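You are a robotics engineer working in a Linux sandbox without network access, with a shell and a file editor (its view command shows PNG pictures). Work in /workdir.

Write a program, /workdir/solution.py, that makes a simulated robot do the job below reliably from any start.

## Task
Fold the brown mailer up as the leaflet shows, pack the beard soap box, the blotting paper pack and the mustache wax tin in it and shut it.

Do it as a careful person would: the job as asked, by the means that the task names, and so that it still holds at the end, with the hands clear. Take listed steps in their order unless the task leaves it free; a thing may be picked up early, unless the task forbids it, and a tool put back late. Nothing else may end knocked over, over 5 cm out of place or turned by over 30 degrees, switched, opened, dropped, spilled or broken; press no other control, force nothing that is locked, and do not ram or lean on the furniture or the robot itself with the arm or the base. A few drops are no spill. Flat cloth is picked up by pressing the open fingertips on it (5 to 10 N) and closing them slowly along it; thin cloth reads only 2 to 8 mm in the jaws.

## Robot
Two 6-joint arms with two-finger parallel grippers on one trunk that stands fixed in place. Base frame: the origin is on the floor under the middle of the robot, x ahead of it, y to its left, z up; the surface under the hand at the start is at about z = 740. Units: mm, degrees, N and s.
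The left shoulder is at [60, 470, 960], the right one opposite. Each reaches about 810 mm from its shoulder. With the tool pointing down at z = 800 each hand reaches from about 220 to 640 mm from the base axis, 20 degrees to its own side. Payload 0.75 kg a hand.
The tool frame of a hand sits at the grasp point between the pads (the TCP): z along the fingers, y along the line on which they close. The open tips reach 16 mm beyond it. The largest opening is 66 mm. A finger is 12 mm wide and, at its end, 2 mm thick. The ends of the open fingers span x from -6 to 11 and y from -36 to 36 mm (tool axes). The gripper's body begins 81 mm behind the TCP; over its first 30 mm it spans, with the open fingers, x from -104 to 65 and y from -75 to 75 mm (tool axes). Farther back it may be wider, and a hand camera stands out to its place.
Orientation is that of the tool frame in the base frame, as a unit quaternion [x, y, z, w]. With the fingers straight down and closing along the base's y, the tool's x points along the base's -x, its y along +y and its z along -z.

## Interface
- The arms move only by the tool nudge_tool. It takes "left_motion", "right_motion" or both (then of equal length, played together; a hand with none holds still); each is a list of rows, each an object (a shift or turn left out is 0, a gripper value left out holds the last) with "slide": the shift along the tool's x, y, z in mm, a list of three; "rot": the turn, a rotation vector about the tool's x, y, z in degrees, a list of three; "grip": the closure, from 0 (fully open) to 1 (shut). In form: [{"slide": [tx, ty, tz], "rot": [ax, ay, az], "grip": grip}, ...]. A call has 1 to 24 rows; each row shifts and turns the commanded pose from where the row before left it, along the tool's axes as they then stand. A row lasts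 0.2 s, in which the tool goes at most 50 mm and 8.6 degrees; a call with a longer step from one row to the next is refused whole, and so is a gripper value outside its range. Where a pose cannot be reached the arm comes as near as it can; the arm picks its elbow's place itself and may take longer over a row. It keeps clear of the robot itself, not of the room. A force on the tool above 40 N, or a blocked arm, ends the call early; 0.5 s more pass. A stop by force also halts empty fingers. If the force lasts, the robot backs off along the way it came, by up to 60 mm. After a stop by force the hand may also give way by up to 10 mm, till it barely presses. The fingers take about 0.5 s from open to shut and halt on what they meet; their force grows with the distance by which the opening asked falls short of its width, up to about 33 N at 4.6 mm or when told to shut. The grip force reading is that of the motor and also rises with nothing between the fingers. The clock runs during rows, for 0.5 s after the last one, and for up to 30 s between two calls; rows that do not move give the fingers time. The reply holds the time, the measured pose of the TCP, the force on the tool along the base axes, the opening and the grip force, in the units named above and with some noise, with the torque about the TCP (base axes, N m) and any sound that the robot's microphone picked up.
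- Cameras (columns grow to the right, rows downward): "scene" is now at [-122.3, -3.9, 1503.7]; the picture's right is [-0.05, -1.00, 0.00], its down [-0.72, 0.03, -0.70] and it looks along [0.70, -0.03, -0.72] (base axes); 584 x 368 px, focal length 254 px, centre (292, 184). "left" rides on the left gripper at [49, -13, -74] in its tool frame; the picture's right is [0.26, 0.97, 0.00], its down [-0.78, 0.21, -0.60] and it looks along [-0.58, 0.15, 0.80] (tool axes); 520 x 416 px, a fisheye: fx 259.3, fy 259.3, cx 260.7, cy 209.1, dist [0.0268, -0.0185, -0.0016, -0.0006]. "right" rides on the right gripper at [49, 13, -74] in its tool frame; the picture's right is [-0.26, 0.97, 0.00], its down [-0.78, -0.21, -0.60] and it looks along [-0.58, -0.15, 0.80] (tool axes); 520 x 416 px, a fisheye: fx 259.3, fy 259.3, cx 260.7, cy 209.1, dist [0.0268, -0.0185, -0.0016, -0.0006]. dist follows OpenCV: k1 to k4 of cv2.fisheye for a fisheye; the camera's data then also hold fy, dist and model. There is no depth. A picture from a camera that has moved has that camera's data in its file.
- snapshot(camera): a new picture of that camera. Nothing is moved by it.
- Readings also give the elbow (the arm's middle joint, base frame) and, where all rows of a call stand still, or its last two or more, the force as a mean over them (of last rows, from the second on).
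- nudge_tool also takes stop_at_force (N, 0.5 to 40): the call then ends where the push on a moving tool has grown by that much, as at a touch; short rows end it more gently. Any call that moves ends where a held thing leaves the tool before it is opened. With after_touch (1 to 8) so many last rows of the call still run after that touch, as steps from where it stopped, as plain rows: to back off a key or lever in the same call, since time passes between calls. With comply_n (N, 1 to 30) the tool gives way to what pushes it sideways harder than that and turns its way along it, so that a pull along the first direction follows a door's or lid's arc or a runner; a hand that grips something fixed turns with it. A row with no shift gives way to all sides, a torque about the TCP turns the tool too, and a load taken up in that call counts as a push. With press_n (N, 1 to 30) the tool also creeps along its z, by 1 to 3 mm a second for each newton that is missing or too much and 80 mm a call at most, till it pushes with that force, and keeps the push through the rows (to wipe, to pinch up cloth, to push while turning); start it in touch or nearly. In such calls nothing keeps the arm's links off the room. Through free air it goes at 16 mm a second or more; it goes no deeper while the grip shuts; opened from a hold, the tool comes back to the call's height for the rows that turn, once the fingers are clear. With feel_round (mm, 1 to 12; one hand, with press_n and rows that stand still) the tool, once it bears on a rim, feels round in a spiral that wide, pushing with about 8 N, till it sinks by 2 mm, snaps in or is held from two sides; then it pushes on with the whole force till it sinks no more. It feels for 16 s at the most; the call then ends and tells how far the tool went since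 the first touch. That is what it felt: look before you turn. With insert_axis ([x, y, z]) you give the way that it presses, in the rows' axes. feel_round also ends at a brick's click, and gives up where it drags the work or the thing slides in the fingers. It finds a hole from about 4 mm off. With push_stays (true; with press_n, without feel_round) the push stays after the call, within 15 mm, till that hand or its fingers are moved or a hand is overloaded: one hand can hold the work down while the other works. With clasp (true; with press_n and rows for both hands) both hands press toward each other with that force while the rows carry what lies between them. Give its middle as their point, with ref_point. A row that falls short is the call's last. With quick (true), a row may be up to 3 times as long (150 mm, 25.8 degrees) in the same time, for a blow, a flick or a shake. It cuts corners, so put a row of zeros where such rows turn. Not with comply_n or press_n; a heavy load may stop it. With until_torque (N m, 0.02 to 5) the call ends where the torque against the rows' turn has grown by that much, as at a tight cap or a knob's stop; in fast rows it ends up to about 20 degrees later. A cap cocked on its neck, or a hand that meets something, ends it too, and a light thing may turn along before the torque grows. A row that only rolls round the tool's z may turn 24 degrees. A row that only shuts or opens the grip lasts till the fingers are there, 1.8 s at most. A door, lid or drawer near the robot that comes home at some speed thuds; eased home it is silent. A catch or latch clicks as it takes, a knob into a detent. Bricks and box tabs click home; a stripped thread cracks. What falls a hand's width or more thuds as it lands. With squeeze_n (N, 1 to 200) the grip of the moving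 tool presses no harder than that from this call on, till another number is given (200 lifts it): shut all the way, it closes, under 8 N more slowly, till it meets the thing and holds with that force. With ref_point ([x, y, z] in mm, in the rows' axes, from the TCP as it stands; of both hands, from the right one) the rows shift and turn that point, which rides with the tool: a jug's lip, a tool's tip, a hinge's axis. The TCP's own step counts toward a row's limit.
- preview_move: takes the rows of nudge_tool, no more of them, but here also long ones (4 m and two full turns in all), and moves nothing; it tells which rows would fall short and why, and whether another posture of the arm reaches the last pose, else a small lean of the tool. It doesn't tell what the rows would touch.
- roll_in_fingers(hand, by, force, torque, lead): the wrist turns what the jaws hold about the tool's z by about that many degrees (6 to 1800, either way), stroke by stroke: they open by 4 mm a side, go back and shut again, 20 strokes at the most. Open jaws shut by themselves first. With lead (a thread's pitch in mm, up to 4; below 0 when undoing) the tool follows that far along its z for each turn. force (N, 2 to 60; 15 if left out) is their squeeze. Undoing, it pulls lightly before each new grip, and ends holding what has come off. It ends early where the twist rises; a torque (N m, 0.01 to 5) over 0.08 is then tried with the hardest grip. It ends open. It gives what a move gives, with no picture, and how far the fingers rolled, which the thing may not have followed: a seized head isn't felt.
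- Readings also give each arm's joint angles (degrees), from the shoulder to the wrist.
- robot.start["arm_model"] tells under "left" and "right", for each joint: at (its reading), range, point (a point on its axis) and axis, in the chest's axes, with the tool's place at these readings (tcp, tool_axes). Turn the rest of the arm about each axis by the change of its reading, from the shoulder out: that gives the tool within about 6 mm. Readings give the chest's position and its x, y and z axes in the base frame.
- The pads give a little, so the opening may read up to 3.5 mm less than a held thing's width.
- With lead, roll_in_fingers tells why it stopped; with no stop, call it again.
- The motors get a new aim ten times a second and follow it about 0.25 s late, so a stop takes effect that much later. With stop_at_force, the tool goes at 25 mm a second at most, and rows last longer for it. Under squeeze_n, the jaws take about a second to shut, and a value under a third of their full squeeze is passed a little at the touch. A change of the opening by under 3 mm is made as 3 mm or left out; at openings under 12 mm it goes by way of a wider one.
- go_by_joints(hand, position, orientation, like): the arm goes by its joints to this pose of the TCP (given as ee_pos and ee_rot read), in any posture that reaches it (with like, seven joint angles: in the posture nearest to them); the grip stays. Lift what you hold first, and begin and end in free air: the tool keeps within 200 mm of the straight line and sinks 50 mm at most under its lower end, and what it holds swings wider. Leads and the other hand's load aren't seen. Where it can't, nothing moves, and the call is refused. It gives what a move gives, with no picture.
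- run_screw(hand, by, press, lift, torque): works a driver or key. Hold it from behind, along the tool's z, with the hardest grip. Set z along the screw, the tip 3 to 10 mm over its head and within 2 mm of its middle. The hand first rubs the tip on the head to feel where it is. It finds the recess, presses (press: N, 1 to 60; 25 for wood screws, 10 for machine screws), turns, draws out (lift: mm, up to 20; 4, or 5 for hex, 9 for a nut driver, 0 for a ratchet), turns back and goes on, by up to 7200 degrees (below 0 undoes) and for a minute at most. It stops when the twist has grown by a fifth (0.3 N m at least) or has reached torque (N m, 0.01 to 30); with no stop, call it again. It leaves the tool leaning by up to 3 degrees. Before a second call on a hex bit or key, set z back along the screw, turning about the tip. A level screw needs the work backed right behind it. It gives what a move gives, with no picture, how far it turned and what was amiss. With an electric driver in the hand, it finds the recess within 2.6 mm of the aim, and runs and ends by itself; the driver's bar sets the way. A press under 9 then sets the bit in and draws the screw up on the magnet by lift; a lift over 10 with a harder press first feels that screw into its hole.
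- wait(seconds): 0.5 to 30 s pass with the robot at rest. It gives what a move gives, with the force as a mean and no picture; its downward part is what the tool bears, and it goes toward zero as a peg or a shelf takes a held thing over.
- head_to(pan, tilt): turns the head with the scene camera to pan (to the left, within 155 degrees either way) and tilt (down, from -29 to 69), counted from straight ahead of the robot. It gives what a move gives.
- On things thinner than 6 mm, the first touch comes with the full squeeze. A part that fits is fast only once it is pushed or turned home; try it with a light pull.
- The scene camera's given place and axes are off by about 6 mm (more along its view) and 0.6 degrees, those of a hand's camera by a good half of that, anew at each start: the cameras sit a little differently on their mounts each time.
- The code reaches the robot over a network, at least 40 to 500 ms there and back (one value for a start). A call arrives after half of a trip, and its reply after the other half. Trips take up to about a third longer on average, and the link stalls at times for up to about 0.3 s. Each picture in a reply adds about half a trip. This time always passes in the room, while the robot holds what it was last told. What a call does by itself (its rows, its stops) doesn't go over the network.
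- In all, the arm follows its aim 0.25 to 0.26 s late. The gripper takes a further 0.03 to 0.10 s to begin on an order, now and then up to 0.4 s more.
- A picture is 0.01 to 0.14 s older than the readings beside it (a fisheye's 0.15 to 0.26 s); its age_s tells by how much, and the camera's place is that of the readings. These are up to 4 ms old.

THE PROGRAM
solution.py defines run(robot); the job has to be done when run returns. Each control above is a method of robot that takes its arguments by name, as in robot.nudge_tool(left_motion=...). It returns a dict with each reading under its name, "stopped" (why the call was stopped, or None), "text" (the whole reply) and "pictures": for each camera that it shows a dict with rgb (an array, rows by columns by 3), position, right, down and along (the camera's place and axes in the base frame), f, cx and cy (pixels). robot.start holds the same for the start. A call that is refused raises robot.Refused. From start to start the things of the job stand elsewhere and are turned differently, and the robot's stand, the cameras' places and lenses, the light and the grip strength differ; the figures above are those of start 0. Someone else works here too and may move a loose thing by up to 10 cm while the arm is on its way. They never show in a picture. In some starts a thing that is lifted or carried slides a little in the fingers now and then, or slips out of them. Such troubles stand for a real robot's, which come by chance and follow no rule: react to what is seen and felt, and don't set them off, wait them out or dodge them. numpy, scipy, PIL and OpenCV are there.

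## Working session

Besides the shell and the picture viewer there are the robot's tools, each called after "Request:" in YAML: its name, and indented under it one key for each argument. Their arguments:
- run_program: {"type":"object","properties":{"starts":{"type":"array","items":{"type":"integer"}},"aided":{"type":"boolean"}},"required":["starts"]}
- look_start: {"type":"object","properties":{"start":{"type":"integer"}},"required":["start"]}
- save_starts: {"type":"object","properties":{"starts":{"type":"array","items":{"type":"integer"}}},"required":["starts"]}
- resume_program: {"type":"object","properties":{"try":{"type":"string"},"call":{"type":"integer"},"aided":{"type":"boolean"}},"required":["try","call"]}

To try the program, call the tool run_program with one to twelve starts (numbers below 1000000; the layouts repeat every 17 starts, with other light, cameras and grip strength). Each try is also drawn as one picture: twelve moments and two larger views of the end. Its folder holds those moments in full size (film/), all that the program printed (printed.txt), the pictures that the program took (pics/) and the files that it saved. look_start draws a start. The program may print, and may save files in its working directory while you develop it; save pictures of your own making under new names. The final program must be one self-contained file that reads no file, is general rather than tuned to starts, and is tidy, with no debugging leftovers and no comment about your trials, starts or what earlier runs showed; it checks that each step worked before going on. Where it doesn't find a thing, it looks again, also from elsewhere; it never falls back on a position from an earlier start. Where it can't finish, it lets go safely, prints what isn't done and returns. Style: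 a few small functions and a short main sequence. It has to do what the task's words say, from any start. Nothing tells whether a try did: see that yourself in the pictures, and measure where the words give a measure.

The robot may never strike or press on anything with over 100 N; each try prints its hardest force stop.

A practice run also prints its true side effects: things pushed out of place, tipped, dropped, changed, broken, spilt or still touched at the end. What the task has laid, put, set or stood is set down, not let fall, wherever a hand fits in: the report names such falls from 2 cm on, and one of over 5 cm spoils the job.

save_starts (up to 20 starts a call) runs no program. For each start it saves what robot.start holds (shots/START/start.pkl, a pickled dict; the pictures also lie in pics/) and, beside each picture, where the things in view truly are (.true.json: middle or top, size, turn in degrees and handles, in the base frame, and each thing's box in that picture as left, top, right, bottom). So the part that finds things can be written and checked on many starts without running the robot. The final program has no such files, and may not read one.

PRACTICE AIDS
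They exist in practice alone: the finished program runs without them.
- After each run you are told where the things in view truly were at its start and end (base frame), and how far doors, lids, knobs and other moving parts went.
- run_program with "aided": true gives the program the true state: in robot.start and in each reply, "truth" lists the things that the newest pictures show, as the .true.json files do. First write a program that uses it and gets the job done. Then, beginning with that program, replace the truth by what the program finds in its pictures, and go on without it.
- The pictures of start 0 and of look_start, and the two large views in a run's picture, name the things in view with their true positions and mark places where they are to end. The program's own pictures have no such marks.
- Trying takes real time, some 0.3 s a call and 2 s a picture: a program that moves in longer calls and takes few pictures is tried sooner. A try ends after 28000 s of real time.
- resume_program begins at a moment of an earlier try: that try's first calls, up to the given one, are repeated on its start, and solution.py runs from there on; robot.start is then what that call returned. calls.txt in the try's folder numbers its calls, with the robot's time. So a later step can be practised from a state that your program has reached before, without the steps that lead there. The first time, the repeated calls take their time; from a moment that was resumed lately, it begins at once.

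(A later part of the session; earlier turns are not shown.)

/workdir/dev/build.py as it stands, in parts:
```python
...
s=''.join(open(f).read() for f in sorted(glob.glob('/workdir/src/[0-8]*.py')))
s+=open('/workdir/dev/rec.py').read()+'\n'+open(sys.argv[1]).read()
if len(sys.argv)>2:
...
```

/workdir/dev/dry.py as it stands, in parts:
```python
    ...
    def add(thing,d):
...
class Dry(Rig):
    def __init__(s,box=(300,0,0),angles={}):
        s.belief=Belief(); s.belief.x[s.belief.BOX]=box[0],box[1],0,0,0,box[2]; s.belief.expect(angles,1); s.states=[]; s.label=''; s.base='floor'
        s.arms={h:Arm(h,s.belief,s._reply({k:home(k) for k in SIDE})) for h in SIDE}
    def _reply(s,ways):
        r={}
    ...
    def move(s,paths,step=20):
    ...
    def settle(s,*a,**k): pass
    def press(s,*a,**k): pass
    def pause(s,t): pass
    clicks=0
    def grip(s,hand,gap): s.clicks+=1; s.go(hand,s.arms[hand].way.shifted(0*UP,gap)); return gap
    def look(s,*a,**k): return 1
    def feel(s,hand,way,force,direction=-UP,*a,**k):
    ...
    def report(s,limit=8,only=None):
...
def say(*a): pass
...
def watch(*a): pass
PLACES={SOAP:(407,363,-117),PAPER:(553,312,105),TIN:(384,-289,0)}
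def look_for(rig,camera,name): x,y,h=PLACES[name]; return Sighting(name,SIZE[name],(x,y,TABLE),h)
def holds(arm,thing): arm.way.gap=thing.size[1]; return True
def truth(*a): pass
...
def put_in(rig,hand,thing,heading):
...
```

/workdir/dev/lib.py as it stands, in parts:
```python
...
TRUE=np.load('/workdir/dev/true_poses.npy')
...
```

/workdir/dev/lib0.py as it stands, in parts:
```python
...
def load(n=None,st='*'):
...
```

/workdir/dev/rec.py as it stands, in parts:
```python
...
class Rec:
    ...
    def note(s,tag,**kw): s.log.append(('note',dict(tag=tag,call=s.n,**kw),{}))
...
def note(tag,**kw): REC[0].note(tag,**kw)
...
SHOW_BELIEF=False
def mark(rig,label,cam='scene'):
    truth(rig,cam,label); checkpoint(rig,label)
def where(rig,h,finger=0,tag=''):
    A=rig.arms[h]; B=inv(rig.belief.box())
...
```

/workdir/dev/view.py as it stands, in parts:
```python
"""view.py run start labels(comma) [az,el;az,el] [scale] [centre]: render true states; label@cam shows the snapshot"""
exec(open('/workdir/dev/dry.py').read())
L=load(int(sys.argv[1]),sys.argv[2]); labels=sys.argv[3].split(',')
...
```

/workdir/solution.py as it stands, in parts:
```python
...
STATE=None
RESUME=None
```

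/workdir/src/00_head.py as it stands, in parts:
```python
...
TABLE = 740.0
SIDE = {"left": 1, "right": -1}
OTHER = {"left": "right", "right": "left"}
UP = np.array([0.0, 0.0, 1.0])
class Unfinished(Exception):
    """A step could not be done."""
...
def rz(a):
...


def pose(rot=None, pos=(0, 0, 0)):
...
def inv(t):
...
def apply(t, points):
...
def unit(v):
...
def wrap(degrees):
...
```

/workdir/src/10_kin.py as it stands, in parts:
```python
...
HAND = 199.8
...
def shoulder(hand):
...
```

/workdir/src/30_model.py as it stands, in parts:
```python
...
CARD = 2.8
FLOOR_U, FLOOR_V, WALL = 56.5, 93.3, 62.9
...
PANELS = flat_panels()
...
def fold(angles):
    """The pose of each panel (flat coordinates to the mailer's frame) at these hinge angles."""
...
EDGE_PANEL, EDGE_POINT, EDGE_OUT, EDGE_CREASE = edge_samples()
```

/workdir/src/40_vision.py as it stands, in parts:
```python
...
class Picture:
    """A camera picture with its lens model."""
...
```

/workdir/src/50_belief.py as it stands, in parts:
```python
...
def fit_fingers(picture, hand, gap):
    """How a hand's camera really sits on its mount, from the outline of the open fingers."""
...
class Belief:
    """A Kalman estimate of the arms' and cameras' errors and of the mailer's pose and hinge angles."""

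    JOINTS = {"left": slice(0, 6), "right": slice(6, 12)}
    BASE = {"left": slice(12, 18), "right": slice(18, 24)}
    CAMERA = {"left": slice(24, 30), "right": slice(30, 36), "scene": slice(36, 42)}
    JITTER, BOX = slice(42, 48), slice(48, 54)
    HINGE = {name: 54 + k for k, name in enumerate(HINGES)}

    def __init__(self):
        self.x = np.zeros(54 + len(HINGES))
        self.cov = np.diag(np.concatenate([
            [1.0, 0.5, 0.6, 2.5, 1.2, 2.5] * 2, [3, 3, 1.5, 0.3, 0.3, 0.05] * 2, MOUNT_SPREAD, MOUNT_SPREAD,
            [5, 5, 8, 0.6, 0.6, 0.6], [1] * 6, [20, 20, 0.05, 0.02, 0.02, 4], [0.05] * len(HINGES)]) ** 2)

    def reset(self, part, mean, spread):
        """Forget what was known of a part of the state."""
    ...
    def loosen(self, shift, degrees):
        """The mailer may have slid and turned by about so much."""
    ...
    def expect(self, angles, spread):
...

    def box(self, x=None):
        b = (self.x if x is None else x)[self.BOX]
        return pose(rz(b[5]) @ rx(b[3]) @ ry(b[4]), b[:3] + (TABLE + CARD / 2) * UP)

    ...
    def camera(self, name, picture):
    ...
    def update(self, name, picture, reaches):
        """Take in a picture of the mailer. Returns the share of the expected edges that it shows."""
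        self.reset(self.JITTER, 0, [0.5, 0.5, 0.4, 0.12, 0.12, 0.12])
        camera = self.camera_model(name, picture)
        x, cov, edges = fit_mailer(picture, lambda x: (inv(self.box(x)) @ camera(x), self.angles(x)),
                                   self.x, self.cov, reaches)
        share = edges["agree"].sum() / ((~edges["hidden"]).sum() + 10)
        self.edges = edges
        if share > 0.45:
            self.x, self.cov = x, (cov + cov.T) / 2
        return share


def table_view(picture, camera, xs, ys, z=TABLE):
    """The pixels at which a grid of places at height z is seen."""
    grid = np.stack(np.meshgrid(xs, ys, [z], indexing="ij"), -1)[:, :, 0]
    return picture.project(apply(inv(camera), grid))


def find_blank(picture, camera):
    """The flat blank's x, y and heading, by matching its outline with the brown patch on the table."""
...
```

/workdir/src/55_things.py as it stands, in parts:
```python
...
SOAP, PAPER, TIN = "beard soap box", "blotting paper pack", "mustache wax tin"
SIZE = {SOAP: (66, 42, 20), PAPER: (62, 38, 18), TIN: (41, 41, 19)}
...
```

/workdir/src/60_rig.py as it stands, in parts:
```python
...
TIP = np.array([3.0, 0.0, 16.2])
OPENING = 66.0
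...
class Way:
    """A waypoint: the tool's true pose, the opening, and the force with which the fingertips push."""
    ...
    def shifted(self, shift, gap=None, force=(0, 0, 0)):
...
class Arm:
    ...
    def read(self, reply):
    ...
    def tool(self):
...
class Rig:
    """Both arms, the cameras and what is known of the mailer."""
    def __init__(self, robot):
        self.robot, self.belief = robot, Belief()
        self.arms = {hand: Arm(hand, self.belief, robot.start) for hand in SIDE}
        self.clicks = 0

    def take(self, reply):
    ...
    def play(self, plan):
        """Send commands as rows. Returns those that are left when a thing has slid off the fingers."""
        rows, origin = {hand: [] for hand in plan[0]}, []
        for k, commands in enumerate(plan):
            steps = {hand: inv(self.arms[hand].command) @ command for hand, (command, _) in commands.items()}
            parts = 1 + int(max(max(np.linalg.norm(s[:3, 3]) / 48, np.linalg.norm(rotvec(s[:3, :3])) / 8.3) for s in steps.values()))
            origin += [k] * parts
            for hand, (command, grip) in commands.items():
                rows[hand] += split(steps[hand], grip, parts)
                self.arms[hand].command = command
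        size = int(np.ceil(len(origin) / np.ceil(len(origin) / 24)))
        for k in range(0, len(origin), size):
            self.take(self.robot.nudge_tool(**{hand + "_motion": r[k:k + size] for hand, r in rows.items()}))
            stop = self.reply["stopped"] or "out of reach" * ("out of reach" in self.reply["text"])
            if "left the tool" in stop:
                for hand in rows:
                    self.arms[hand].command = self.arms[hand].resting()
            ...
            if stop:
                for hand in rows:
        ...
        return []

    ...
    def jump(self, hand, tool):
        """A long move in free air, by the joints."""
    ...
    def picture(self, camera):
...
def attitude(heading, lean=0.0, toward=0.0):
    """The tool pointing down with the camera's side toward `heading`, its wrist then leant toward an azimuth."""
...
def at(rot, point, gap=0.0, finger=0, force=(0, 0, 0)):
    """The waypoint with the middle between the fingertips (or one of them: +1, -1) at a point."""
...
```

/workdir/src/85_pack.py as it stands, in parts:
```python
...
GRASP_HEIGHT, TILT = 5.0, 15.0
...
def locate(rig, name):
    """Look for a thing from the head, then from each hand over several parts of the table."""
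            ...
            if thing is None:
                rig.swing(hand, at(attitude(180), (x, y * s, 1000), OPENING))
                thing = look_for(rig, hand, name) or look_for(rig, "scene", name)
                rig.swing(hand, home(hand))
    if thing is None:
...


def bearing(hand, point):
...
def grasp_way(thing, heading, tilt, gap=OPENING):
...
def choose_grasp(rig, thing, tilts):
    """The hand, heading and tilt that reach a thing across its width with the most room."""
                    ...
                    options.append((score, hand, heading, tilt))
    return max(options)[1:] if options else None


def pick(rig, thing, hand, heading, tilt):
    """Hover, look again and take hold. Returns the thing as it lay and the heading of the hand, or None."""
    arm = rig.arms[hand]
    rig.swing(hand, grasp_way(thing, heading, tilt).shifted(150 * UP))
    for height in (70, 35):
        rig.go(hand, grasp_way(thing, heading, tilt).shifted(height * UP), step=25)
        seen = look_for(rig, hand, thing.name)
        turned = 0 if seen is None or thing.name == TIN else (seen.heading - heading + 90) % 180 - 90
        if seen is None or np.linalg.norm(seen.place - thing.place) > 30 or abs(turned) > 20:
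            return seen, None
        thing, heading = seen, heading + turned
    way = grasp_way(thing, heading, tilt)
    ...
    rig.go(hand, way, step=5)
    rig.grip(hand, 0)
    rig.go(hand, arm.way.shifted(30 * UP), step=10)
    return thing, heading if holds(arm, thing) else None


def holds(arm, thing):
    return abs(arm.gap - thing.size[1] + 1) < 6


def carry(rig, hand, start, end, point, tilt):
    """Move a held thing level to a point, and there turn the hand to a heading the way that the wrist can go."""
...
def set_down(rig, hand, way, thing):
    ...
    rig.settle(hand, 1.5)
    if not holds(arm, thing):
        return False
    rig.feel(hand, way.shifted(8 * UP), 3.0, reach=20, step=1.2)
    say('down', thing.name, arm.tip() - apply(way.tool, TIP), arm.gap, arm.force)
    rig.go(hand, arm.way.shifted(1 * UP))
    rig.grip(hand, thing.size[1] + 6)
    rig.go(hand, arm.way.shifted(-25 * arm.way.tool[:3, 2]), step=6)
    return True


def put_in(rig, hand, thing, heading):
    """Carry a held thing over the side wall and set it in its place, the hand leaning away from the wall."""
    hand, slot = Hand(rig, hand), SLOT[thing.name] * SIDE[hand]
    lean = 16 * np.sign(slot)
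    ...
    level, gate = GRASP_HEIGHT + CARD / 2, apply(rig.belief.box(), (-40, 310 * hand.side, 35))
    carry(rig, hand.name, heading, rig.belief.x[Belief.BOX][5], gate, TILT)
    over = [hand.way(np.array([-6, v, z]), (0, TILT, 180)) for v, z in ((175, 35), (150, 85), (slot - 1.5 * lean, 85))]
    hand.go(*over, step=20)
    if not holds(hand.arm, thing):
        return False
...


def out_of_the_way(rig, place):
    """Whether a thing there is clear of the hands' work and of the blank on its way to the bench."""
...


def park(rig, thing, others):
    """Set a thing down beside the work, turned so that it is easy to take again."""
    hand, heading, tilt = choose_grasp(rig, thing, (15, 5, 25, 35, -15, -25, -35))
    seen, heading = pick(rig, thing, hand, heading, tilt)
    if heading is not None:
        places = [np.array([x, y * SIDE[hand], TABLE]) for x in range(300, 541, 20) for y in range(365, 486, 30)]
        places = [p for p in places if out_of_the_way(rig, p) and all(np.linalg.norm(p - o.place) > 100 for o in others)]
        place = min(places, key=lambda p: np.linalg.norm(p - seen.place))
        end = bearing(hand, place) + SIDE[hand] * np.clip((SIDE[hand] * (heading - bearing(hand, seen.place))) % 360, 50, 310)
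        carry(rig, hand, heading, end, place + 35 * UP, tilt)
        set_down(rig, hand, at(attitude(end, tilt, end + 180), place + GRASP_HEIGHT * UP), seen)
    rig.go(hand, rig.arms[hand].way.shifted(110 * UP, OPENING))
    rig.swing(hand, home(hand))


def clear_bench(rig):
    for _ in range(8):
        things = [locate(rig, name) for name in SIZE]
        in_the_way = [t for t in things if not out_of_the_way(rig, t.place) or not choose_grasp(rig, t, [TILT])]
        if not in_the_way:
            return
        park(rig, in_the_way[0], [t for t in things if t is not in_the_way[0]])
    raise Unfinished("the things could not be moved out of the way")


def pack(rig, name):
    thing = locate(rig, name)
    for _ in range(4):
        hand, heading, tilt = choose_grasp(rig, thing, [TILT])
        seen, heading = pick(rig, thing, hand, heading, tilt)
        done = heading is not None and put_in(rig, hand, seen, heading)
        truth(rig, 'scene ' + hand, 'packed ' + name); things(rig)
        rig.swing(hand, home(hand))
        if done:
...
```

```bash
cd /workdir; cp -r src src_ctx6; python3 - <<'E'
s=open('src/50_belief.py').read()
s=s.replace('''    JITTER, BOX = slice(42, 48), slice(48, 54)
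''','''    JITTER, BOX, PLACE = slice(42, 48), slice(48, 54), [48, 49, 53]
''')
s=s.replace('''    def box(self, x=None):
''','''    def place(self):
        """The mailer's x, y and heading."""
        return self.x[self.PLACE]

    def near(self, place, shift, degrees):
        x, y, heading = self.place() - place
        return np.hypot(x, y) < shift and abs(heading) < degrees

    def box(self, x=None):
''')
s=s.replace('''def table_view(''','''def box_at(place):
    return pose(rz(place[2]), (place[0], place[1], TABLE + CARD / 2))


def table_view(''')
open('src/50_belief.py','w').write(s)

s=open('src/60_rig.py').read()
s=s.replace('''        self.clicks = 0
''','''        self.hands = {hand: Hand(self, hand) for hand in SIDE}
        self.clicks, self.carrying = 0, False
''')
s=s.replace('''if "left the tool" in stop:''','''if "left the tool" in stop and not self.carrying:''')
open('src/60_rig.py','w').write(s)
E
cat > src/65_hand.py <<'E'
def home(hand):
    """Over the things beside the mailer."""
    return at(attitude(180), (350, 330 * SIDE[hand], 1000), OPENING)


def post(hand):
    """Beside the mailer, with the camera on it."""
    s = SIDE[hand]
    return at(attitude(90 * s, 30, 90 * s), (345, 10 + 215 * s, 970), OPENING)


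class Hand:
    """An arm at work on the mailer. Places are given as for the left hand, in the mailer's frame.

    A stance is the heading of the hand's camera side, the wrist's lean and the azimuth that it leans to."""

    def __init__(self, rig, name):
        self.rig, self.name, self.arm, self.side = rig, name, rig.arms[name], SIDE[name]
        self.mirror = np.array([1, self.side, 1])
        self.busy, self.way_out = False, None

    def way(self, point, stance, gap=0.0, finger=0, force=(0, 0, 0)):
        box, (heading, lean, toward) = self.rig.belief.box(), stance
        rot = box[:3, :3] @ attitude(heading * self.side, lean, toward * self.side)
        return at(rot, apply(box, point * self.mirror), gap, finger * self.side, self.along(force))

    def along(self, vector):
        return self.rig.belief.box()[:3, :3] @ (vector * self.mirror)

    def squared(self, heading, lean, toward):
        """The stance that stays the same to the robot however the mailer is turned."""
        askew = self.side * self.rig.belief.place()[2]
        return heading - askew, lean, toward - askew

    def tip(self, finger=0):
        return apply(inv(self.rig.belief.box()), self.arm.tip(finger * self.side)) * self.mirror

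    def spot(self, panel, point, angles, base="floor"):
        """Where a point of a panel, given in the flat blank, lies at these hinge angles."""
        poses = fold(angles)
        return apply(inv(poses[base]) @ poses[panel], point)

    def go(self, *ways, step=12.0):
        self.rig.go(self.name, *ways, step=step)

    def shift(self, vector, gap=None, step=20.0):
        self.go(self.arm.way.shifted(self.along(vector), gap), step=step)

    def swing(self, way):
        self.busy, self.way_out = True, None
        self.rig.swing(self.name, way)

    def leave(self, *shifts):
        """Stop pushing, let go and withdraw: by these shifts, the way it came, or back along the fingers."""
        self.shift((0, 0, 0))
        if self.arm.gap > self.arm.way.gap + 1.5:
            self.rig.grip(self.name, min(max(self.arm.gap + 8, 36), OPENING))
        for vector in shifts or self.way_out or ():
            self.shift(vector, step=np.linalg.norm(vector) / 4 + 2)
        if not shifts and not self.way_out:
            back = -50 * self.arm.way.tool[:3, 2]
            self.go(self.arm.way.shifted(back), self.arm.way.shifted(back + 50 * UP))
        self.rig.swing(self.name, post(self.name))
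        self.busy = False

    def land(self, point, stance, force, above=(0, 0, 60), height=1.4):
        """Press down on a place of the card with the shut fingertips."""
        point = np.array([*point, height + 5.6])
        self.swing(self.way(point + above, stance))
        self.go(self.way(point + 4 * UP, stance), step=20)
        self.way_out = (0, 0, 10), above
        self.rig.feel(self.name, self.way(point, stance), 2.0)
        self.rig.press(self.name, force)

    def hold(self, point, stance, force, above=(0, 0, 60), height=1.4):
        self.land(point, stance, force, above, height)
        survey(self.rig)
        if np.linalg.norm(self.tip()[:2] - point) > 14:
            raise Unfinished("the mailer is not under the holding hand")

    def hold_ridge(self):
        self.hold((-25, 89), (0, 45, 90), 16, (0, 30, 50), 64.5)

    def clamp(self, force=10.0, place=36.0, lean=20.0):
        """Take the standing front wall between the fingers, bring the mailer to the bench and bear down on it."""
        belief, way = self.rig.belief, self.way(np.array([-FLOOR_U, place, 33]), (-90, lean, 90), 44)
        self.swing(way.shifted(self.along((-45, 10, 75))))
        self.go(way.shifted(self.along((-14, 0, 42))), way)
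        self.way_out = (-12, 5, 45), (-35, 10, 35)
        self.rig.settle(self.name, 1.5)
        if not 0.8 < self.rig.grip(self.name, 0) < 6:
            raise Unfinished("the front wall is not between the fingers")
        if not belief.near(BENCH, 12, 4):
            start = belief.box()
            belief.x[belief.PLACE] = BENCH
            self.go(Way(belief.box() @ inv(start) @ self.arm.way.tool), step=8)
        self.rig.press(self.name, force)
        survey(self.rig)


E
cat > src/70_setup.py <<'E'
# ---------------------------------------------------------------- finding the mailer

def find_mailer(rig):
    """Find the flat blank from the head, turning it if need be."""
    belief = rig.belief
    for pan, tilt in ((0, 55), (12, 48), (-12, 62), (0, 55)):
        rig.take(rig.robot.head_to(pan=pan, tilt=tilt))
        scene = rig.picture("scene")
        place = find_blank(scene, belief.camera("scene", scene))
        if place is not None:
            belief.reset(belief.PLACE, place, (20, 20, 4))
            if belief.update("scene", scene, (7, 4, 3, 2)) > GOOD_FIT:
                return
    raise Unfinished("the mailer is nowhere to be seen")


def calibrate(rig):
    """Learn how the cameras sit and how the joints misread, from the fingers and from several views of the blank."""
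    belief = rig.belief
    for hand in SIDE:
        rig.jump(hand, home(hand).tool)
        belief.reset(belief.CAMERA[hand], *fit_fingers(rig.picture(hand), hand, rig.arms[hand].gap)[:2])
    find_mailer(rig)
    views = (180, 20, 90, (0, 40, 130)), (90, 35, 90, (10, 120, 90)), (150, 25, 30, (60, 20, 110))
    for hand, s in SIDE.items():
        good = 0
        for heading, lean, toward, shift in 2 * views:
            point = belief.box()[:3, 3] + np.multiply(shift, (1, s, 1))
            way = at(attitude(heading * s, lean, toward * s), np.maximum(point, (290, -np.inf, 0)), OPENING)
            while np.linalg.norm(apply(way.tool, (0, 0, -HAND)) - shoulder(hand)) > 570:
                way = way.shifted((-3, 10 * s, 0))
            rig.go(hand, way, way, step=40)
            if rig.look(hand, (28, 20, 12, 7, 4, 3)) > GOOD_FIT:
                good += 1
            else:
                say('view failed', hand, heading)
                rig.go(hand, home(hand), step=40)
                find_mailer(rig)
            if good == 3:
                break
        rig.go(hand, home(hand), step=40)


E
sed -i 's/if share > 0.45:/if share > GOOD_FIT:/; s/^MOUNT_SPREAD = .*/&\nGOOD_FIT = 0.45/' src/50_belief.py
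cat > src/80_steps.py <<'E'
# ---------------------------------------------------------------- folding

# The mailer is folded at the bench. While its lid lies flat it needs more room ahead, and so lies aslant.
BENCH = np.array([362, 10, 0])
ASLANT = {"left": np.array([312, -20, -40]), "right": np.array([312, 20, 40])}


def drag(rig, place):
    """Slide the blank to a place with a fingertip on each side of it."""
    belief, hands, start = rig.belief, rig.hands.values(), rig.belief.box()
    points = (-10, 125), (35, 125), (40, 75), (88, 112), (175, 105)
    for hand in hands:
        ahead = [min(apply(box, (*p, 0) * hand.mirror)[0] for box in (start, box_at(place))) > 260 for p in points]
        hand.land(points[np.argmax(ahead)], hand.squared(180, 30, 90), 9)
    paths = {hand.name: [] for hand in hands}
    for stage in np.linspace(belief.place(), place, 6)[1:]:
        for hand in hands:
            tip = apply(hand.arm.way.tool, TIP)
            shift = apply(box_at(stage) @ inv(start), tip) - tip
            paths[hand.name].append(hand.arm.way.shifted(shift, force=hand.arm.way.force + 4 * unit(shift) - 2 * UP))
    belief.x[belief.PLACE] = place
    rig.move(paths, step=6)
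    rig.move({hand.name: [hand.arm.way.shifted(0 * UP), hand.arm.way.shifted(8 * UP)] for hand in hands}, step=3)


def push(hand, holder, ways, step=8.0):
    """Take a hand through waypoints while the holding hand sets itself against the push."""
    rest = holder.arm.way
    braced = [rest.shifted(0 * UP, force=rest.force[2] * UP - 0.55 * way.force * (1, 1, 0)) for way in ways]
    hand.rig.move({hand.name: ways, holder.name: braced}, step)
    watch(hand, holder)


def force_home(hand, holder, way, limit=22.0):
    """Bear down until the fingertip is as deep as the waypoint or presses with the limit, and let the crease set."""
    want, normal = apply(way.tool, TIP), unit(way.force)
    for _ in range(12):
        push(hand, holder, [way], step=4)
        short = (want - hand.arm.tip()) @ normal
        if short < 0.7 or hand.arm.force[2] > limit:
            break
        way = way.shifted(-min(short, 2.0) * UP, force=way.force)
    hand.rig.pause(6)
    watch(hand, holder)


def pry(hand, holder, panel, edge, inward, heading, shape, angles, force, base="floor"):
    """Lift a flat panel with one upright finger against its cut edge; shape(angle) gives the hinge angles.

    The first stroke holds by friction alone and leaves the edge a little up; the second gets under it."""
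    rig, edge, inward = hand.rig, np.array([*edge, 0.0]), unit([*inward, 0])
    outward = np.degrees(np.arctan2(-inward[1], -inward[0]))
    finger, outside = np.sign(wrap(heading - outward)), edge - 5 * inward

    def way(point, force=0.0):
        return hand.way(point, (heading, 6, outward), OPENING, finger, force * inward)

    def stage(angle, depth, force):
        point = hand.spot(panel, edge, shape(angle), base)
        return way(point + (level - min(depth, point[2] / 2)) * UP - (force == 0) * 6 * inward, force)

    def stroke(top, depth):
        hand.go(stage(0, 0, 0.1), stage(0, 0, 2), step=2)
        push(hand, holder, [stage(0, 0, force)])
        push(hand, holder, [stage(a, depth, force if a < 30 else 0.55 * force) for a in np.linspace(0, top, 9)[1:]], 5)
        rig.pause(3)

    def find_table():
        hand.go(way(outside + 9 * UP))
        rig.feel(hand.name, way(outside + 4 * UP), 2.0)
        return hand.tip(finger)[2] + 0.4

    hand.swing(way(outside + 60 * UP))
    hand.go(way(outside + 25 * UP))
    rig.belief.loosen(3, 1)
    rig.look(hand.name)
    level = find_table()
    stroke(angles[0], 0)
    push(hand, holder, [stage(t * angles[0], 0, 0) for t in (1, 0.6, 0.3)], 10)
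    level = find_table()
    stroke(angles[1], 10)


def break_back(hand, holder):
    """Hold the back wall down and lift the floor, so that the lid stands off the table afterwards."""
    def shape(angle):
        return {"back": angle, "front": min(7, 0.4 * angle)}

    WATCH[:] = "back", "front"
    holder.hold((88, -30), holder.squared(180, 35, 90), 16)
    pry(hand, holder, "front", (-119.4, 45), (1, 0), -90, shape, (23, 52), 8, "back")
    push(hand, holder, [hand.arm.way.shifted(hand.along(v)) for v in ((-20, 0, -10), (-65, 0, -50))], 10)
    hand.leave((-15, 0, 70))
    holder.leave((0, 0, 12), (0, 20, 80))
    hand.rig.belief.expect({"back": 25, "front": 2}, 5)


def fold_front(hand, holder):
    """Card springs back by a good third, so the wall is folded far over."""
    def way(angle, pushing=1):
        frame = fold({"front": angle})["front"]
        edge = hand.spot("front", (-119.4, 42, -1.4), {"front": angle})
        normal, down = (frame[:3, 2], frame[:3, 0]) if angle > 90 else (np.array([1, 0, 0]), -UP)
        stance = -90, np.interp(angle, (45, 100), (6, 20)), np.interp(angle, (45, 75), (180, 100))
        return hand.way(edge + 10 * down, stance, OPENING, 1, pushing * 4.5 * normal)

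    WATCH[:] = "front", "back", "left front ear"
    holder.hold((12, 3), (-90, 30, 60), 22, (0, 0, 110))
    start = hand.rig.belief.angles()["front"]
    if start < 50:
        pry(hand, holder, "front", (-119.4, 42), (1, 0), -90, lambda a: {"front": a}, (26, 45), 13)
    else:
        hand.swing(way(40, 0).shifted(70 * UP))
        hand.go(way(40, 0))
    push(hand, holder, [way(a) for a in range(55, 146, 10)], 10)
    force_home(hand, holder, way(153))
    push(hand, holder, [way(a, 0) for a in range(140, 75, -15)], 12)
    hand.leave((-15, 10, 60))
    hand.rig.belief.expect({"front": 92}, 4)
    hand.rig.belief.expect({"left front ear": -20, "right front ear": -20}, 20)


def fold_back(hand, holder):
    """Swing the lid over with a level finger under the tuck flap, then slide down it and press on the back wall."""
    def way(angle, reach=245, pushing=1):
        angles = {"back": angle, "lid": pushing * np.interp(reach, (120, 245), (0, 7))}
        lean = min(np.interp(angle, (25, 50), (74, 80)), np.interp(reach, (170, 245), (40, 80)))
        toward = np.interp(angle, (25, 50), (14, 0)) + np.interp(reach, (105, 245), (70, 90))
        point = reach, np.interp(reach, (105, 245), (30, 60)), np.interp(reach, (170, 245), (-3.5, -10))
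        force = pushing * 200 / (reach - FLOOR_U) * fold(angles)["lid"][:3, 2]
        stance = np.interp(angle, (40, 130), (95, 160)), lean, toward
        return hand.way(hand.spot("lid", point, angles), stance, force=force)

    WATCH[:] = "back", "lid", "front", "left back ear"
    holder.hold((-10, 147), (180, 38, 90), 20, (0, 30, 60))
    start = hand.rig.belief.angles()["back"] - 6
    hand.swing(way(start, pushing=0).shifted(hand.along((0, 100, 10))))
    hand.go(way(start, pushing=0))
    push(hand, holder, [way(a) for a in np.linspace(start, 130, 10)[1:]], 10)
    push(hand, holder, [way(130, reach) for reach in (220, 195, 170, 140, 105)], 6)
    force_home(hand, holder, way(151, 105))
    push(hand, holder, [way(131, r, 0.3) for r in (105, 145, 195)] + [way(a, pushing=0) for a in range(125, 75, -12)], 10)
    hand.leave((0, 100, 0))
    hand.rig.belief.expect({"back": 88, "lid": 0}, 4)
    hand.rig.belief.expect({"left back ear": -10, "right back ear": -10}, 15)


def fold_flap(hand, holder, way, behind, top):
    """Push a flap from behind round its upright crease, wait for the crease to set and let it come back."""
    start = way(-10, 0).shifted(hand.along(behind))
    hand.swing(start.shifted(hand.along((0, 85, 65))))
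    hand.go(start)
    push(hand, holder, [way(a) for a in np.linspace(-10, top, 11)], 10)
    hand.rig.pause(5)
    push(hand, holder, [way(a, 0) for a in range(135, 74, -15)], 12)
    hand.shift((0, 90, 65))


def flap_stance(angle, wall):
    stances = {"front": ((200, 55, 90), (200, 55, 77)), "back": ((-20, 55, 90), (0, 55, 103))}[wall]
    return [np.interp(angle, (60, 140), pair) for pair in zip(*stances)]


def fold_ear(hand, holder, wall):
    """The ear is pushed low down, where the push hardly bends its wall."""
    ear, end = f"left {wall} ear", np.sign(PANELS[wall][1][0])

    def way(angle, pushing=1):
        angles = {wall: 87, ear: angle}
        point = hand.spot(ear, (75 * end, 131, -3 - 3 * abs(np.cos(np.radians(angle)))), angles)
        return hand.way(point, flap_stance(angle, wall), force=pushing * 1.8 * fold(angles)[ear][:3, 2])

    WATCH[:] = f"{hand.name} {wall} ear", wall
    fold_flap(hand, holder, way, (40 * end, -10, 0), 150)
    hand.rig.belief.expect({f"{hand.name} {wall} ear": 90}, 8)


def square_back(hand, holder):
    """Push the back wall upright again by its lid's wing: the ears' creases have drawn it open."""
    ways = [hand.way(hand.spot("lid", (182, 122, -6), {"back": a}), (0, 55, 85)) for a in (65, 85, 97)]
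    WATCH[:] = "front", "back", "lid"
    hand.swing(ways[0].shifted(hand.along((0, 80, 70))))
    hand.go(ways[0])
    push(hand, holder, ways[1:], 6)
    hand.rig.settle(hand.name, 2.0)
    watch(hand, holder)
    hand.go(ways[0])
    hand.shift((0, 80, 70))


def fold_ears(hand, holder):
    holder.clamp()
    fold_ear(hand, holder, "back")
    if hand.rig.belief.angles()[holder.name + " back ear"] > 45:
        square_back(hand, holder)
    fold_ear(hand, holder, "front")
    hand.leave((0, 5, 20))
    hand.rig.belief.expect({"front": 89, "back": 87}, 4)


# The side walls are worked on at this u, clear of the lid.
SIDE_U = -8


def rolling(hand, outer, curl, reach, pushing=1):
    """A fingertip on the inner wall, so far from its crease; the other finger comes up to the outer wall."""
    top = np.interp(curl, (25, 50, 135), (4, 16, 98))
    angles = {"left outer": outer, "left top": top, "left inner": curl - top}
    point = hand.spot("left inner", (SIDE_U, 163.1 + reach, -2), angles)
    lean, gap = np.interp(curl, (135, 155), (10, 0)), np.interp(curl, (135, 155), (OPENING, 50))
    force = np.interp(curl, (20, 35), (0.4, 1)) * 150 / (reach + 5) * fold(angles)["left inner"][:3, 2]
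    force[1] = min(force[1], np.interp(curl, (60, 100), (0, -1.5)))
    return hand.way(point, (0, lean, 90), gap, 1, pushing * force)


def raise_side(hand, holder):
    def prying(angle):
        outer, curl = np.interp(angle, (0, 28, 70), (0, 5, 35)), np.interp(angle, (0, 28, 70), (0, 28, 42))
        return {"left outer": outer, "left top": 0.3 * curl, "left inner": 0.7 * curl}

    def raising(outer):
        edge = hand.spot("left inner", (SIDE_U, 225.3, -1.4), {"left outer": outer, "left top": 10, "left inner": 28})
        return hand.way(edge - 12 * UP, (0, 6, 90), np.interp(outer, (40, 80), (OPENING, 25)), -1, (0, -2, 0))

    pry(hand, holder, "left inner", (SIDE_U, 225.3), (0, -1), 0, prying, (22, 70), 10)
    push(hand, holder, [raising(a) for a in (45, 58, 70, 80, 90)])
    hand.rig.pause(3)
    push(hand, holder, [hand.arm.way.shifted(hand.along(v)) for v in ((0, 20, 10), (0, 90, 30), (0, 150, 30))], 15)
    hand.go(rolling(hand, 45, 15, 50, 0).shifted(hand.along((0, 20, 0))))


def roll_side(hand, holder):
    """Roll the inner wall over the ears, pushing close to the creases first so that the wall's top bends too."""
    stages = [(a, 22, 50) for a in (50, 70, 90)] + [(90, 25, 17)]
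    stages += [(90, c, np.interp(c, (110, 156), (17, 58))) for c in (45, 60, 80, 100, 115, 130, 140, 148, 156)]
    for stage in stages:
        push(hand, holder, [rolling(hand, *stage)])


def latch_side(hand, holder):
    """Squeeze the rolled wall together and draw the inner wall down until both its tabs have clicked."""
    rig, clicks = hand.rig, hand.rig.clicks
    for height in (10, 30, 20, 35):
        if height > 10:
            hand.go(hand.way(np.array([SIDE_U, 89, height]), (0, 0, 90), 24))
        rig.grip(hand.name, 0)
        watch(hand, holder)
        top = hand.tip()[2]
        for force in range(8, 40, 4):
            hand.go(hand.arm.way.shifted(0 * UP, force=-force * UP))
            if hand.tip()[2] < top - 3 or hand.arm.force[2] > 29:
                break
        watch(hand, holder)
        hand.shift((0, 0, 0))
        rig.grip(hand.name, 24)
        watch(hand, holder)
        if rig.clicks >= clicks + 2:
            break
    hand.leave((0, 0, 100))


def fold_side(hand, holder):
    WATCH[:] = [f"{hand.name} {n}" for n in ("outer", "top", "inner", "front ear", "back ear")] + ["front", "back"]
    holder.clamp(20)
    raise_side(hand, holder)
    mark(hand.rig, 'raised ' + hand.name, '')
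    roll_side(hand, holder)
    mark(hand.rig, 'rolled ' + hand.name, '')
    latch_side(hand, holder)
    hand.rig.belief.expect({f"{hand.name} {part}": 90 for part in ("outer", "front ear", "back ear")}, 2)
    hand.rig.belief.expect({f"{hand.name} top": 82, f"{hand.name} inner": 97, "front": 90, "back": 89}, 2)


def seat_side(hand):
    """Bear on the top of a side wall until its tabs are home."""
    WATCH[:] = [f"{hand.name} {n}" for n in ("outer", "top", "inner", "front ear", "back ear")] + ["front", "back"]
    rig, way = hand.rig, hand.way(np.array([-28, 87, 72]), (-90, 10, 90), 14)
    hand.swing(way.shifted(50 * UP))
    hand.go(way.shifted(4 * UP))
    rig.settle(hand.name)
    rig.feel(hand.name, way, 3.0)
    for force in (12, 20, 30):
        rig.press(hand.name, force)
        watch(hand, hand)
    rig.pause(3)
    hand.leave((0, 0, 10), (0, 0, 50))
    rig.belief.expect({f"{hand.name} top": 88, f"{hand.name} inner": 91}, 1)


# ---------------------------------------------------------------- shutting

def fold_tuck(hand, holder):
    """Take the tuck flap by its corner and turn it about its crease. Left a little open, it holds the lid shut."""
    rig = hand.rig
    holder.hold_ridge()
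    box, angles = rig.belief.box(), rig.belief.angles()
    upright = {"back": angles["back"], "lid": angles["lid"]}
    grasp = hand.way(hand.spot("tuck", (252, 52, 0), upright), (-90, 60, 90), 30)

    def way(angle, gap, out=0.0):
        moved = box @ fold({"back": 90, "tuck": angle})["tuck"] @ inv(box @ fold(upright)["tuck"])
        return Way(moved @ grasp.tool @ pose(None, (0, 0, -out)), gap)

    WATCH[:] = "back", "lid", "tuck"
    hand.swing(way(angles["tuck"], 30, 60))
    hand.go(way(angles["tuck"], 30))
    rig.settle(hand.name, 1.5)
    rig.grip(hand.name, 4)
    push(hand, holder, [way(a, 4) for a in np.linspace(angles["tuck"], 120, 9)[1:]], 10)
    rig.pause(5)
    push(hand, holder, [way(a, 4) for a in (100, 85, 70)], 10)
    rig.grip(hand.name, 30)
    hand.leave((0, 55, 30))
    rig.belief.expect({"tuck": 66, "lid": 2}, 5)


def fold_wing(hand, holder):
    def way(angle, pushing=1):
        angles = {"back": 89, "lid": pushing * np.interp(angle, (0, 30, 90, 150), (0, 7, 0, -4)), "left wing": angle}
        point = hand.spot("left wing", (168, 125, -3 - 3 * abs(np.cos(np.radians(angle)))), angles)
        return hand.way(point, flap_stance(angle, "back"), force=pushing * 3 * fold(angles)["left wing"][:3, 2])

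    WATCH[:] = "back", "lid", "tuck", hand.name + " wing"
    holder.clamp(20, 20, 10)
    fold_flap(hand, holder, way, (15, 0, 0), 152)
    hand.leave((0, 5, 10))
    hand.rig.belief.expect({hand.name + " wing": 95, "lid": 0}, 5)


def shut_lid(hand, holder):
    """One fingertip on the tuck flap and one on the lid bring the lid down with the flap inside the front wall."""
    def both(lid, tuck, on_lid, on_tuck, forward, down):
        angles = {"back": 89.5, "lid": lid, "tuck": tuck}
        rear = hand.spot("lid", (229 - on_lid, 30, -1.4), angles)
        front = hand.spot("tuck", (229 + on_tuck, 30, -1.4), angles)
        u, _, z = rear - front
        tilt = np.degrees(np.arctan2(z, u))
        stance = -90, np.hypot(tilt, 22), np.degrees(np.arctan2(22, -tilt))
        return hand.way((rear + front) / 2, stance, np.hypot(u, z), force=(forward, 0, -down))

    def one(panel, reach, lid, tuck, down):
        point = hand.spot(panel, (reach, 30, -1.4), {"back": 89.5, "lid": lid, "tuck": tuck})
        return hand.way(point, (-90, 22, 90), OPENING, 1 if panel == "tuck" else -1, (0, 0, -down))

    WATCH[:] = "back", "lid", "tuck", "left wing", "right wing", "front"
    holder.hold_ridge()
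    ways = [one("tuck", 271, 0, tuck, down) for tuck, down in ((55, 0), (80, 2), (100, 3))]
    ways += [both(*stage) for stage in ((3, 116, 20, 42, 0, 3), (15, 116, 27, 41, -2, 4), (30, 116, 35, 39, -1, 5),
                                        (45, 116, 43, 37, 0, 6), (55, 116, 48, 35, 1, 6), (63, 116, 52, 31, 2, 6),
                                        (72, 110, 54, 24, 2, 6))]
    ways += [one("lid", 175, lid, 90, down) for lid, down in ((76, 5), (83, 6), (90, 8), (91, 14))]
    hand.swing(ways[0].shifted(30 * UP))
    for way in ways:
        push(hand, holder, [way], 6)
    hand.rig.pause(5)
    hand.leave((0, 0, 10), (0, 0, 60))
    hand.rig.belief.expect({"lid": 90, "tuck": 89}, 3)


E
python3 - <<'E'
s=open('/workdir/src/85_pack.py').read()
a=s.index('def out_of_the_way('); b=s.index('def park(')
s=s[:a]+'''def prying_hand(rig):
    return "left" if rig.belief.place()[2] < 0 else "right"


def out_of_the_way(rig, place):
    """Whether a thing there is clear of the hands' work and of the blank on its way to the bench."""
    stages = np.linspace(rig.belief.place(), ASLANT[prying_hand(rig)], 6)
    swept = np.concatenate([apply(box_at(stage), EDGE_POINT) for stage in stages])
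    return abs(place[1]) > 335 and np.linalg.norm((swept - place)[:, :2], axis=1).min() > 50


'''+s[b:]
s=s.replace("    rig.swing(hand, grasp_way(thing, heading, tilt).shifted(150 * UP))","    rig.hands[hand].swing(grasp_way(thing, heading, tilt).shifted(150 * UP))")
s=s.replace('''    rig.grip(hand, 0)
    rig.go(hand, arm.way.shifted(30 * UP), step=10)
    return thing, heading if holds(arm, thing) else None
''','''    rig.grip(hand, 0)
    rig.carrying = True
    rig.go(hand, arm.way.shifted(30 * UP), step=10)
    check_hold(arm, thing)
    return thing, heading
''')
s=s.replace('''def holds(arm, thing):
    return abs(arm.gap - thing.size[1] + 1) < 6
''','''def check_hold(arm, thing):
    if abs(arm.gap - thing.size[1] + 1) > 6:
        raise Unfinished(f"the {thing.name} is not in the fingers")
''')
s=s.replace('''        seen = look_for(rig, hand, thing.name)
        turned = 0 if seen is None or thing.name == TIN else (seen.heading - heading + 90) % 180 - 90
        if seen is None or np.linalg.norm(seen.place - thing.place) > 30 or abs(turned) > 20:
            return seen, None
''','''        seen = look_for(rig, hand, thing.name)
        turned = 0 if seen is None or thing.name == TIN else (seen.heading - heading + 90) % 180 - 90
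        if seen is None or np.linalg.norm(seen.place - thing.place) > 30 or abs(turned) > 20:
            raise Unfinished(f"the {thing.name} is not where it was")
''')
s=s.replace('''    if not holds(arm, thing):
        return False
    rig.feel(''','''    check_hold(arm, thing)
    rig.feel(''')
s=s.replace('''    rig.grip(hand, thing.size[1] + 6)
    rig.go(hand, arm.way.shifted(-25 * arm.way.tool[:3, 2]), step=6)
    return True
''','''    rig.carrying = False
    rig.grip(hand, thing.size[1] + 6)
    rig.go(hand, arm.way.shifted(-25 * arm.way.tool[:3, 2]), step=6)
''')
s=s.replace("hand, slot = Hand(rig, hand)","hand, slot = rig.hands[hand]").replace("rig.belief.x[Belief.BOX][5]","rig.belief.place()[2]")
a=s.index("    if not holds(hand.arm, thing):"); b=s.index('def prying_hand(')
s=s[:a]+'''    check_hold(hand.arm, thing)
    rig.look(hand.name)
    hand.go(hand.way(np.array([0, slot - lean, 60]), stance))
    set_down(rig, hand.name, hand.way(np.array([2, slot, level]), stance), thing)
    hand.go(hand.way(np.array([-6, slot - 1.5 * lean, 90]), stance, hand.arm.way.gap))
    hand.leave((-15, 60, 80))


'''+s[b:]
a=s.index('def park(')
s=s[:a]+'''def park(rig, thing, others):
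    """Set a thing down beside the work, turned so that it is easy to take again."""
    hand, heading, tilt = choose_grasp(rig, thing, (15, 5, 25, 35, -15, -25, -35))
    thing, heading = pick(rig, thing, hand, heading, tilt)
    places = [np.array([x, y * SIDE[hand], TABLE]) for x in range(300, 541, 20) for y in range(365, 486, 30)]
    place = min(places, key=lambda p: np.linalg.norm(p - thing.place) + 1000 * (not out_of_the_way(rig, p))
                + 10 * sum(max(0, 100 - np.linalg.norm(p - other.place)) for other in others))
    twist = (SIDE[hand] * (heading - bearing(hand, thing.place))) % 360
    end = bearing(hand, place) + SIDE[hand] * np.clip(twist, 50, 310)
    carry(rig, hand, heading, end, place + 35 * UP, tilt)
    set_down(rig, hand, at(attitude(end, tilt, end + 180), place + GRASP_HEIGHT * UP), thing)
    rig.hands[hand].leave((0, 0, 110))


def in_the_way(rig):
    things = [locate(rig, name) for name in SIZE]
    return [t for t in things if not out_of_the_way(rig, t.place)], things


def clear_bench(rig):
    near, things = in_the_way(rig)
    for thing in near:
        park(rig, thing, [t for t in things if t is not thing])
        things = [locate(rig, name) if name == thing.name else t for name, t in zip(SIZE, things)]


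def pack(rig, name):
    thing = locate(rig, name)
    hand, heading, tilt = choose_grasp(rig, thing, [TILT])
    put_in(rig, hand, *pick(rig, thing, hand, heading, tilt))


'''
s=s.replace("    return max(options)[1:] if options else None","    if not options:\n        raise Unfinished(f\"no hand gets at the {thing.name}\")\n    return max(options)[1:]")
s=s.replace('''                rig.swing(hand, at(attitude(180), (x, y * s, 1000), OPENING))
                thing = look_for(rig, hand, name) or look_for(rig, "scene", name)
                rig.swing(hand, home(hand))''','''                rig.swing(hand, at(attitude(180), (x, y * s, 1000), OPENING))
                thing = look_for(rig, hand, name) or look_for(rig, "scene", name)
                rig.swing(hand, post(hand))''')
open('/workdir/src/85_pack.py','w').write(s)
E
cat > src/88_main.py <<'E'
# ---------------------------------------------------------------- the job

def withdraw(rig):
    """Both hands let go and stand back, the one that holds the mailer last."""
    rig.carrying = False
    for hand in sorted(rig.hands.values(), key=lambda hand: hand.way_out is not None):
        if hand.busy:
            hand.leave()


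def achieve(rig, aim, step, done, tries=3):
    """Do a step and look, until it shows to be done."""
    if skip(rig, aim): return
    for _ in range(tries):
        try:
            step()
        except Unfinished as trouble:
            print(f"{aim}: {trouble}")
        withdraw(rig)
        survey(rig)
        mark(rig, aim, '')
        if done():
            return
    raise Unfinished(f"could not {aim}")


def folded(rig, least, *hinges):
    return lambda: all(rig.belief.angles()[name] > least for name in hinges)


def bring_to(rig, place):
    achieve(rig, f"bring the blank to {place[0]}", lambda: drag(rig, place), lambda: rig.belief.near(place, 12, 5), 4)


def fold_up(rig):
    left, right = rig.hands.values()
    prier = prying_hand(rig)
    bring_to(rig, ASLANT[prier])
    achieve(rig, "lift the lid", lambda: break_back(rig.hands[prier], rig.hands[OTHER[prier]]), folded(rig, 15, "back"))
    bring_to(rig, BENCH)
    achieve(rig, "raise the front wall", lambda: fold_front(left, right), folded(rig, 80, "front"))
    achieve(rig, "raise the back wall", lambda: fold_back(left, right), folded(rig, 80, "back"))
    for hand, holder in ((right, left), (left, right)):
        achieve(rig, f"fold in the {hand.name} ears", lambda: fold_ears(hand, holder),
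                folded(rig, 65, f"{hand.name} front ear", f"{hand.name} back ear"))
    for hand, holder in ((left, right), (right, left)):
        achieve(rig, f"roll the {hand.name} wall", lambda: fold_side(hand, holder), folded(rig, 60, f"{hand.name} top"), 1)
        achieve(rig, f"seat the {hand.name} wall", lambda: seat_side(hand), folded(rig, 84, f"{hand.name} top"), 2)


def shut(rig):
    left, right = rig.hands.values()
    achieve(rig, "fold the tuck flap", lambda: fold_tuck(left, right), folded(rig, 50, "tuck"))
    for hand, holder in ((left, right), (right, left)):
        achieve(rig, f"fold the {hand.name} wing", lambda: fold_wing(hand, holder), folded(rig, 85, f"{hand.name} wing"))
    achieve(rig, "shut the lid", lambda: shut_lid(left, right), folded(rig, 85, "lid"), 1)


def job(rig):
    if not skip(rig, 'cal'):
        calibrate(rig)
        for hand in SIDE:
            rig.swing(hand, post(hand))
        mark(rig, 'cal')
    achieve(rig, "clear the bench", lambda: clear_bench(rig), lambda: not in_the_way(rig)[0], 5)
    fold_up(rig)
    for name in SOAP, TIN, PAPER:
        achieve(rig, f"pack the {name}", lambda: pack(rig, name), lambda: packed(rig, name), 4)
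    shut(rig)


E
python3 - <<'E'
s=open('/workdir/dev/rec.py').read()
s+='''
# ---- context 7
WATCH=[]
def print(*a): say('PRINT',*a)
_skipping=[None]
def skip(rig,aim):
    if _skipping[0] is None: _skipping[0]=RESUME is not None
    if _skipping[0]:
        if aim==RESUME: _skipping[0]=False
        return True
    if aim==globals().get('STOP'): raise KeyError('stop')
    return False
TRUTH={}
def mark(rig,label,cam='scene'):
    if cam: rig.robot.snapshot(camera=cam)
    for t in rig.robot.last.get('truth') or []: TRUTH[t['name']]=t
    d={short(n):t['now'] for n,t in TRUTH.items() if 'now' in t}; b=TRUTH.get('brown mailer'); bel=rig.belief.angles()
    box=pose(rz(b['yaw']+90),np.add(b['centre'],(0,0,.4))) if b else rig.belief.box()
    note('state',label=label,angles={**bel,**d},belief=bel,place=rig.belief.place(),box=box,clicks=rig.clicks,things={n:TRUTH[n] for n in SIZE if n in TRUTH},**{h:(a.tool(),a.gap) for h,a in rig.arms.items()})
    say('T',label); checkpoint(rig,label)
def checkpoint(rig,name):
    st=dict(x=rig.belief.x,cov=rig.belief.cov,arms={h:{k:(v.__dict__ if k=='way' else v) for k,v in a.__dict__.items() if k!='belief'} for h,a in rig.arms.items()},
      hands={h:dict(busy=a.busy,way_out=a.way_out) for h,a in rig.hands.items()},extra={k:v for k,v in rig.__dict__.items() if k not in('robot','belief','arms','reply','seen','hands')})
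    note('checkpoint',name=name,state=_pk.dumps(st))
_restore=restore
def restore(rig):
    _restore(rig)
    for h,d in _pk.loads(STATE).get('hands',{}).items(): rig.hands[h].__dict__.update(d)
def _shots(rig,names):
    P=[]
    for c in names:
        r=rig.robot.snapshot(camera=c); P.append(Picture(r['pictures'][c]))
        for t in r.get('truth') or []: TRUTH[t['name']]=t
    return P
def survey(rig):
    """stand-in: hinge angles from the truth, the pose from the pictures"""
    names=['scene']+[h for h,H in rig.hands.items() if not H.busy]; P=_shots(rig,names); B=rig.belief
    d={short(n):t['now'] for n,t in TRUTH.items() if 'now' in t and n in FRESH(rig,len(names))}; b=TRUTH['brown mailer']; true=np.array([*b['centre'][:2],wrap(b['yaw']+90)])
    note('survey',angles=dict(d),prior=B.angles(),true=true,things={n:TRUTH[n] for n in SIZE if n in TRUTH},x=B.x.copy(),cov=B.cov.copy(),names=names)
    B.expect(d,0.3); B.loosen(5,2)
    if not hasattr(rig,'bias'): rig.bias=B.place()-true
    if not B.near(true+rig.bias,6,3): B.x[B.PLACE]=true+rig.bias
    say('shares',*[round(B.update(c,p,(7,4,3,2) if c=='scene' else (12,7,4,3)),2) for c,p in zip(names,P)],'err',B.place()-true-rig.bias)
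def FRESH(rig,n): return {t['name'] for m,kw,r in rig.robot.log[-n:] for t in r.get('truth') or []}
def packed(rig,name):
    p=apply(inv(rig.belief.box()),TRUTH[name]['centre']); return abs(p[0])<55 and abs(p[1])<85
def main(robot):
    rig=Rig(robot)
    if STATE: restore(rig)
    job(rig)
'''
s=s.replace("def mark(rig,label,cam='scene'):\n    truth(rig,cam,label); checkpoint(rig,label)\n","")
open('/workdir/dev/rec.py','w').write(s)
s=open('/workdir/dev/dry.py').read()
s=s.replace("for h in SIDE}\n    def _reply","for h in SIDE}; s.hands={h:Hand(s,h) for h in SIDE}; s.carrying=False\n    def _reply").replace("{k:home(k) for k in SIDE}","{k:post(k) for k in SIDE}")
s=s.replace("def holds(arm,thing): arm.way.gap=thing.size[1]; return True","def check_hold(arm,thing): arm.way.gap=thing.size[1]\ndef skip(*a): return False\ndef packed(*a): return True\nWATCH=[]\nfolded=lambda *a:lambda:True")
s=s.replace("s.go(hand,s.arms[hand].way.shifted(0*UP,gap)); return gap","s.go(hand,s.arms[hand].way.shifted(0*UP,gap)); s.arms[hand].gap=max(gap,2.8); return max(gap,2.8)")
s+='''
_sd=set_down
def set_down(rig,hand,way,thing):
    p=apply(way.tool,TIP); y=way.tool[:3,1]; PLACES[thing.name]=(p[0],p[1],np.degrees(np.arctan2(y[1],y[0]))+90); return _sd(rig,hand,way,thing)
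_leave=Hand.leave
def _leave2(s,*a):
    _leave(s,*a); s.rig.base='floor'
Hand.leave=_leave2
def mark(rig,label,*a,**k): rig.label=f'after {label}'
def start(s):
    T={t['name']:t for c in ('scene','left','right') for t in json.load(open(f'/workdir/shots/{s}/pics/000_{c}.true.json'))['things']}
    PLACES.update({n:(*T[n]['centre'][:2],T[n]['yaw']) for n in SIZE}); x,y,a=TRUE[s]; return Dry((x,y,a+90))
'''
open('/workdir/dev/dry.py','w').write(s)
E
cat > /tmp/d.py <<'E'
exec(open('/workdir/dev/dry.py').read())
rig=start(int(sys.argv[1])); calibrate=lambda rig:None; job(rig); rig.report(4); pickle.dump(rig.states,open('/tmp/states.pkl','wb'))
E
cat > dev/df <<'E'
#!/bin/bash
sed 's/[lr]:\(tip\|f\)[+-]\/\([LR]\(front ear\|back ear\|inner\|top\|outer\|wing\)\|front\|back\|lid\|tuck\|floor\) [0-9]*@[0-9]*,\? \?//g' | grep -v '^ *$'
E
chmod +x dev/df; time python3 /tmp/d.py 3 > /tmp/o.txt; cat /tmp/o.txt
```

```text
Traceback (most recent call last):
  File "/tmp/d.py", line 1, in <module>
    exec(open('/workdir/dev/dry.py').read())
    ~~~~^^^^^^^^^^^^^^^^^^^^^^^^^^^^^^^^^^^^
  File "<string>", line 123, in <module>
AttributeError: type object 'Hand' has no attribute 'carried'

real	0m0.697s
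user	0m0.693s
sys	0m0.136s
```

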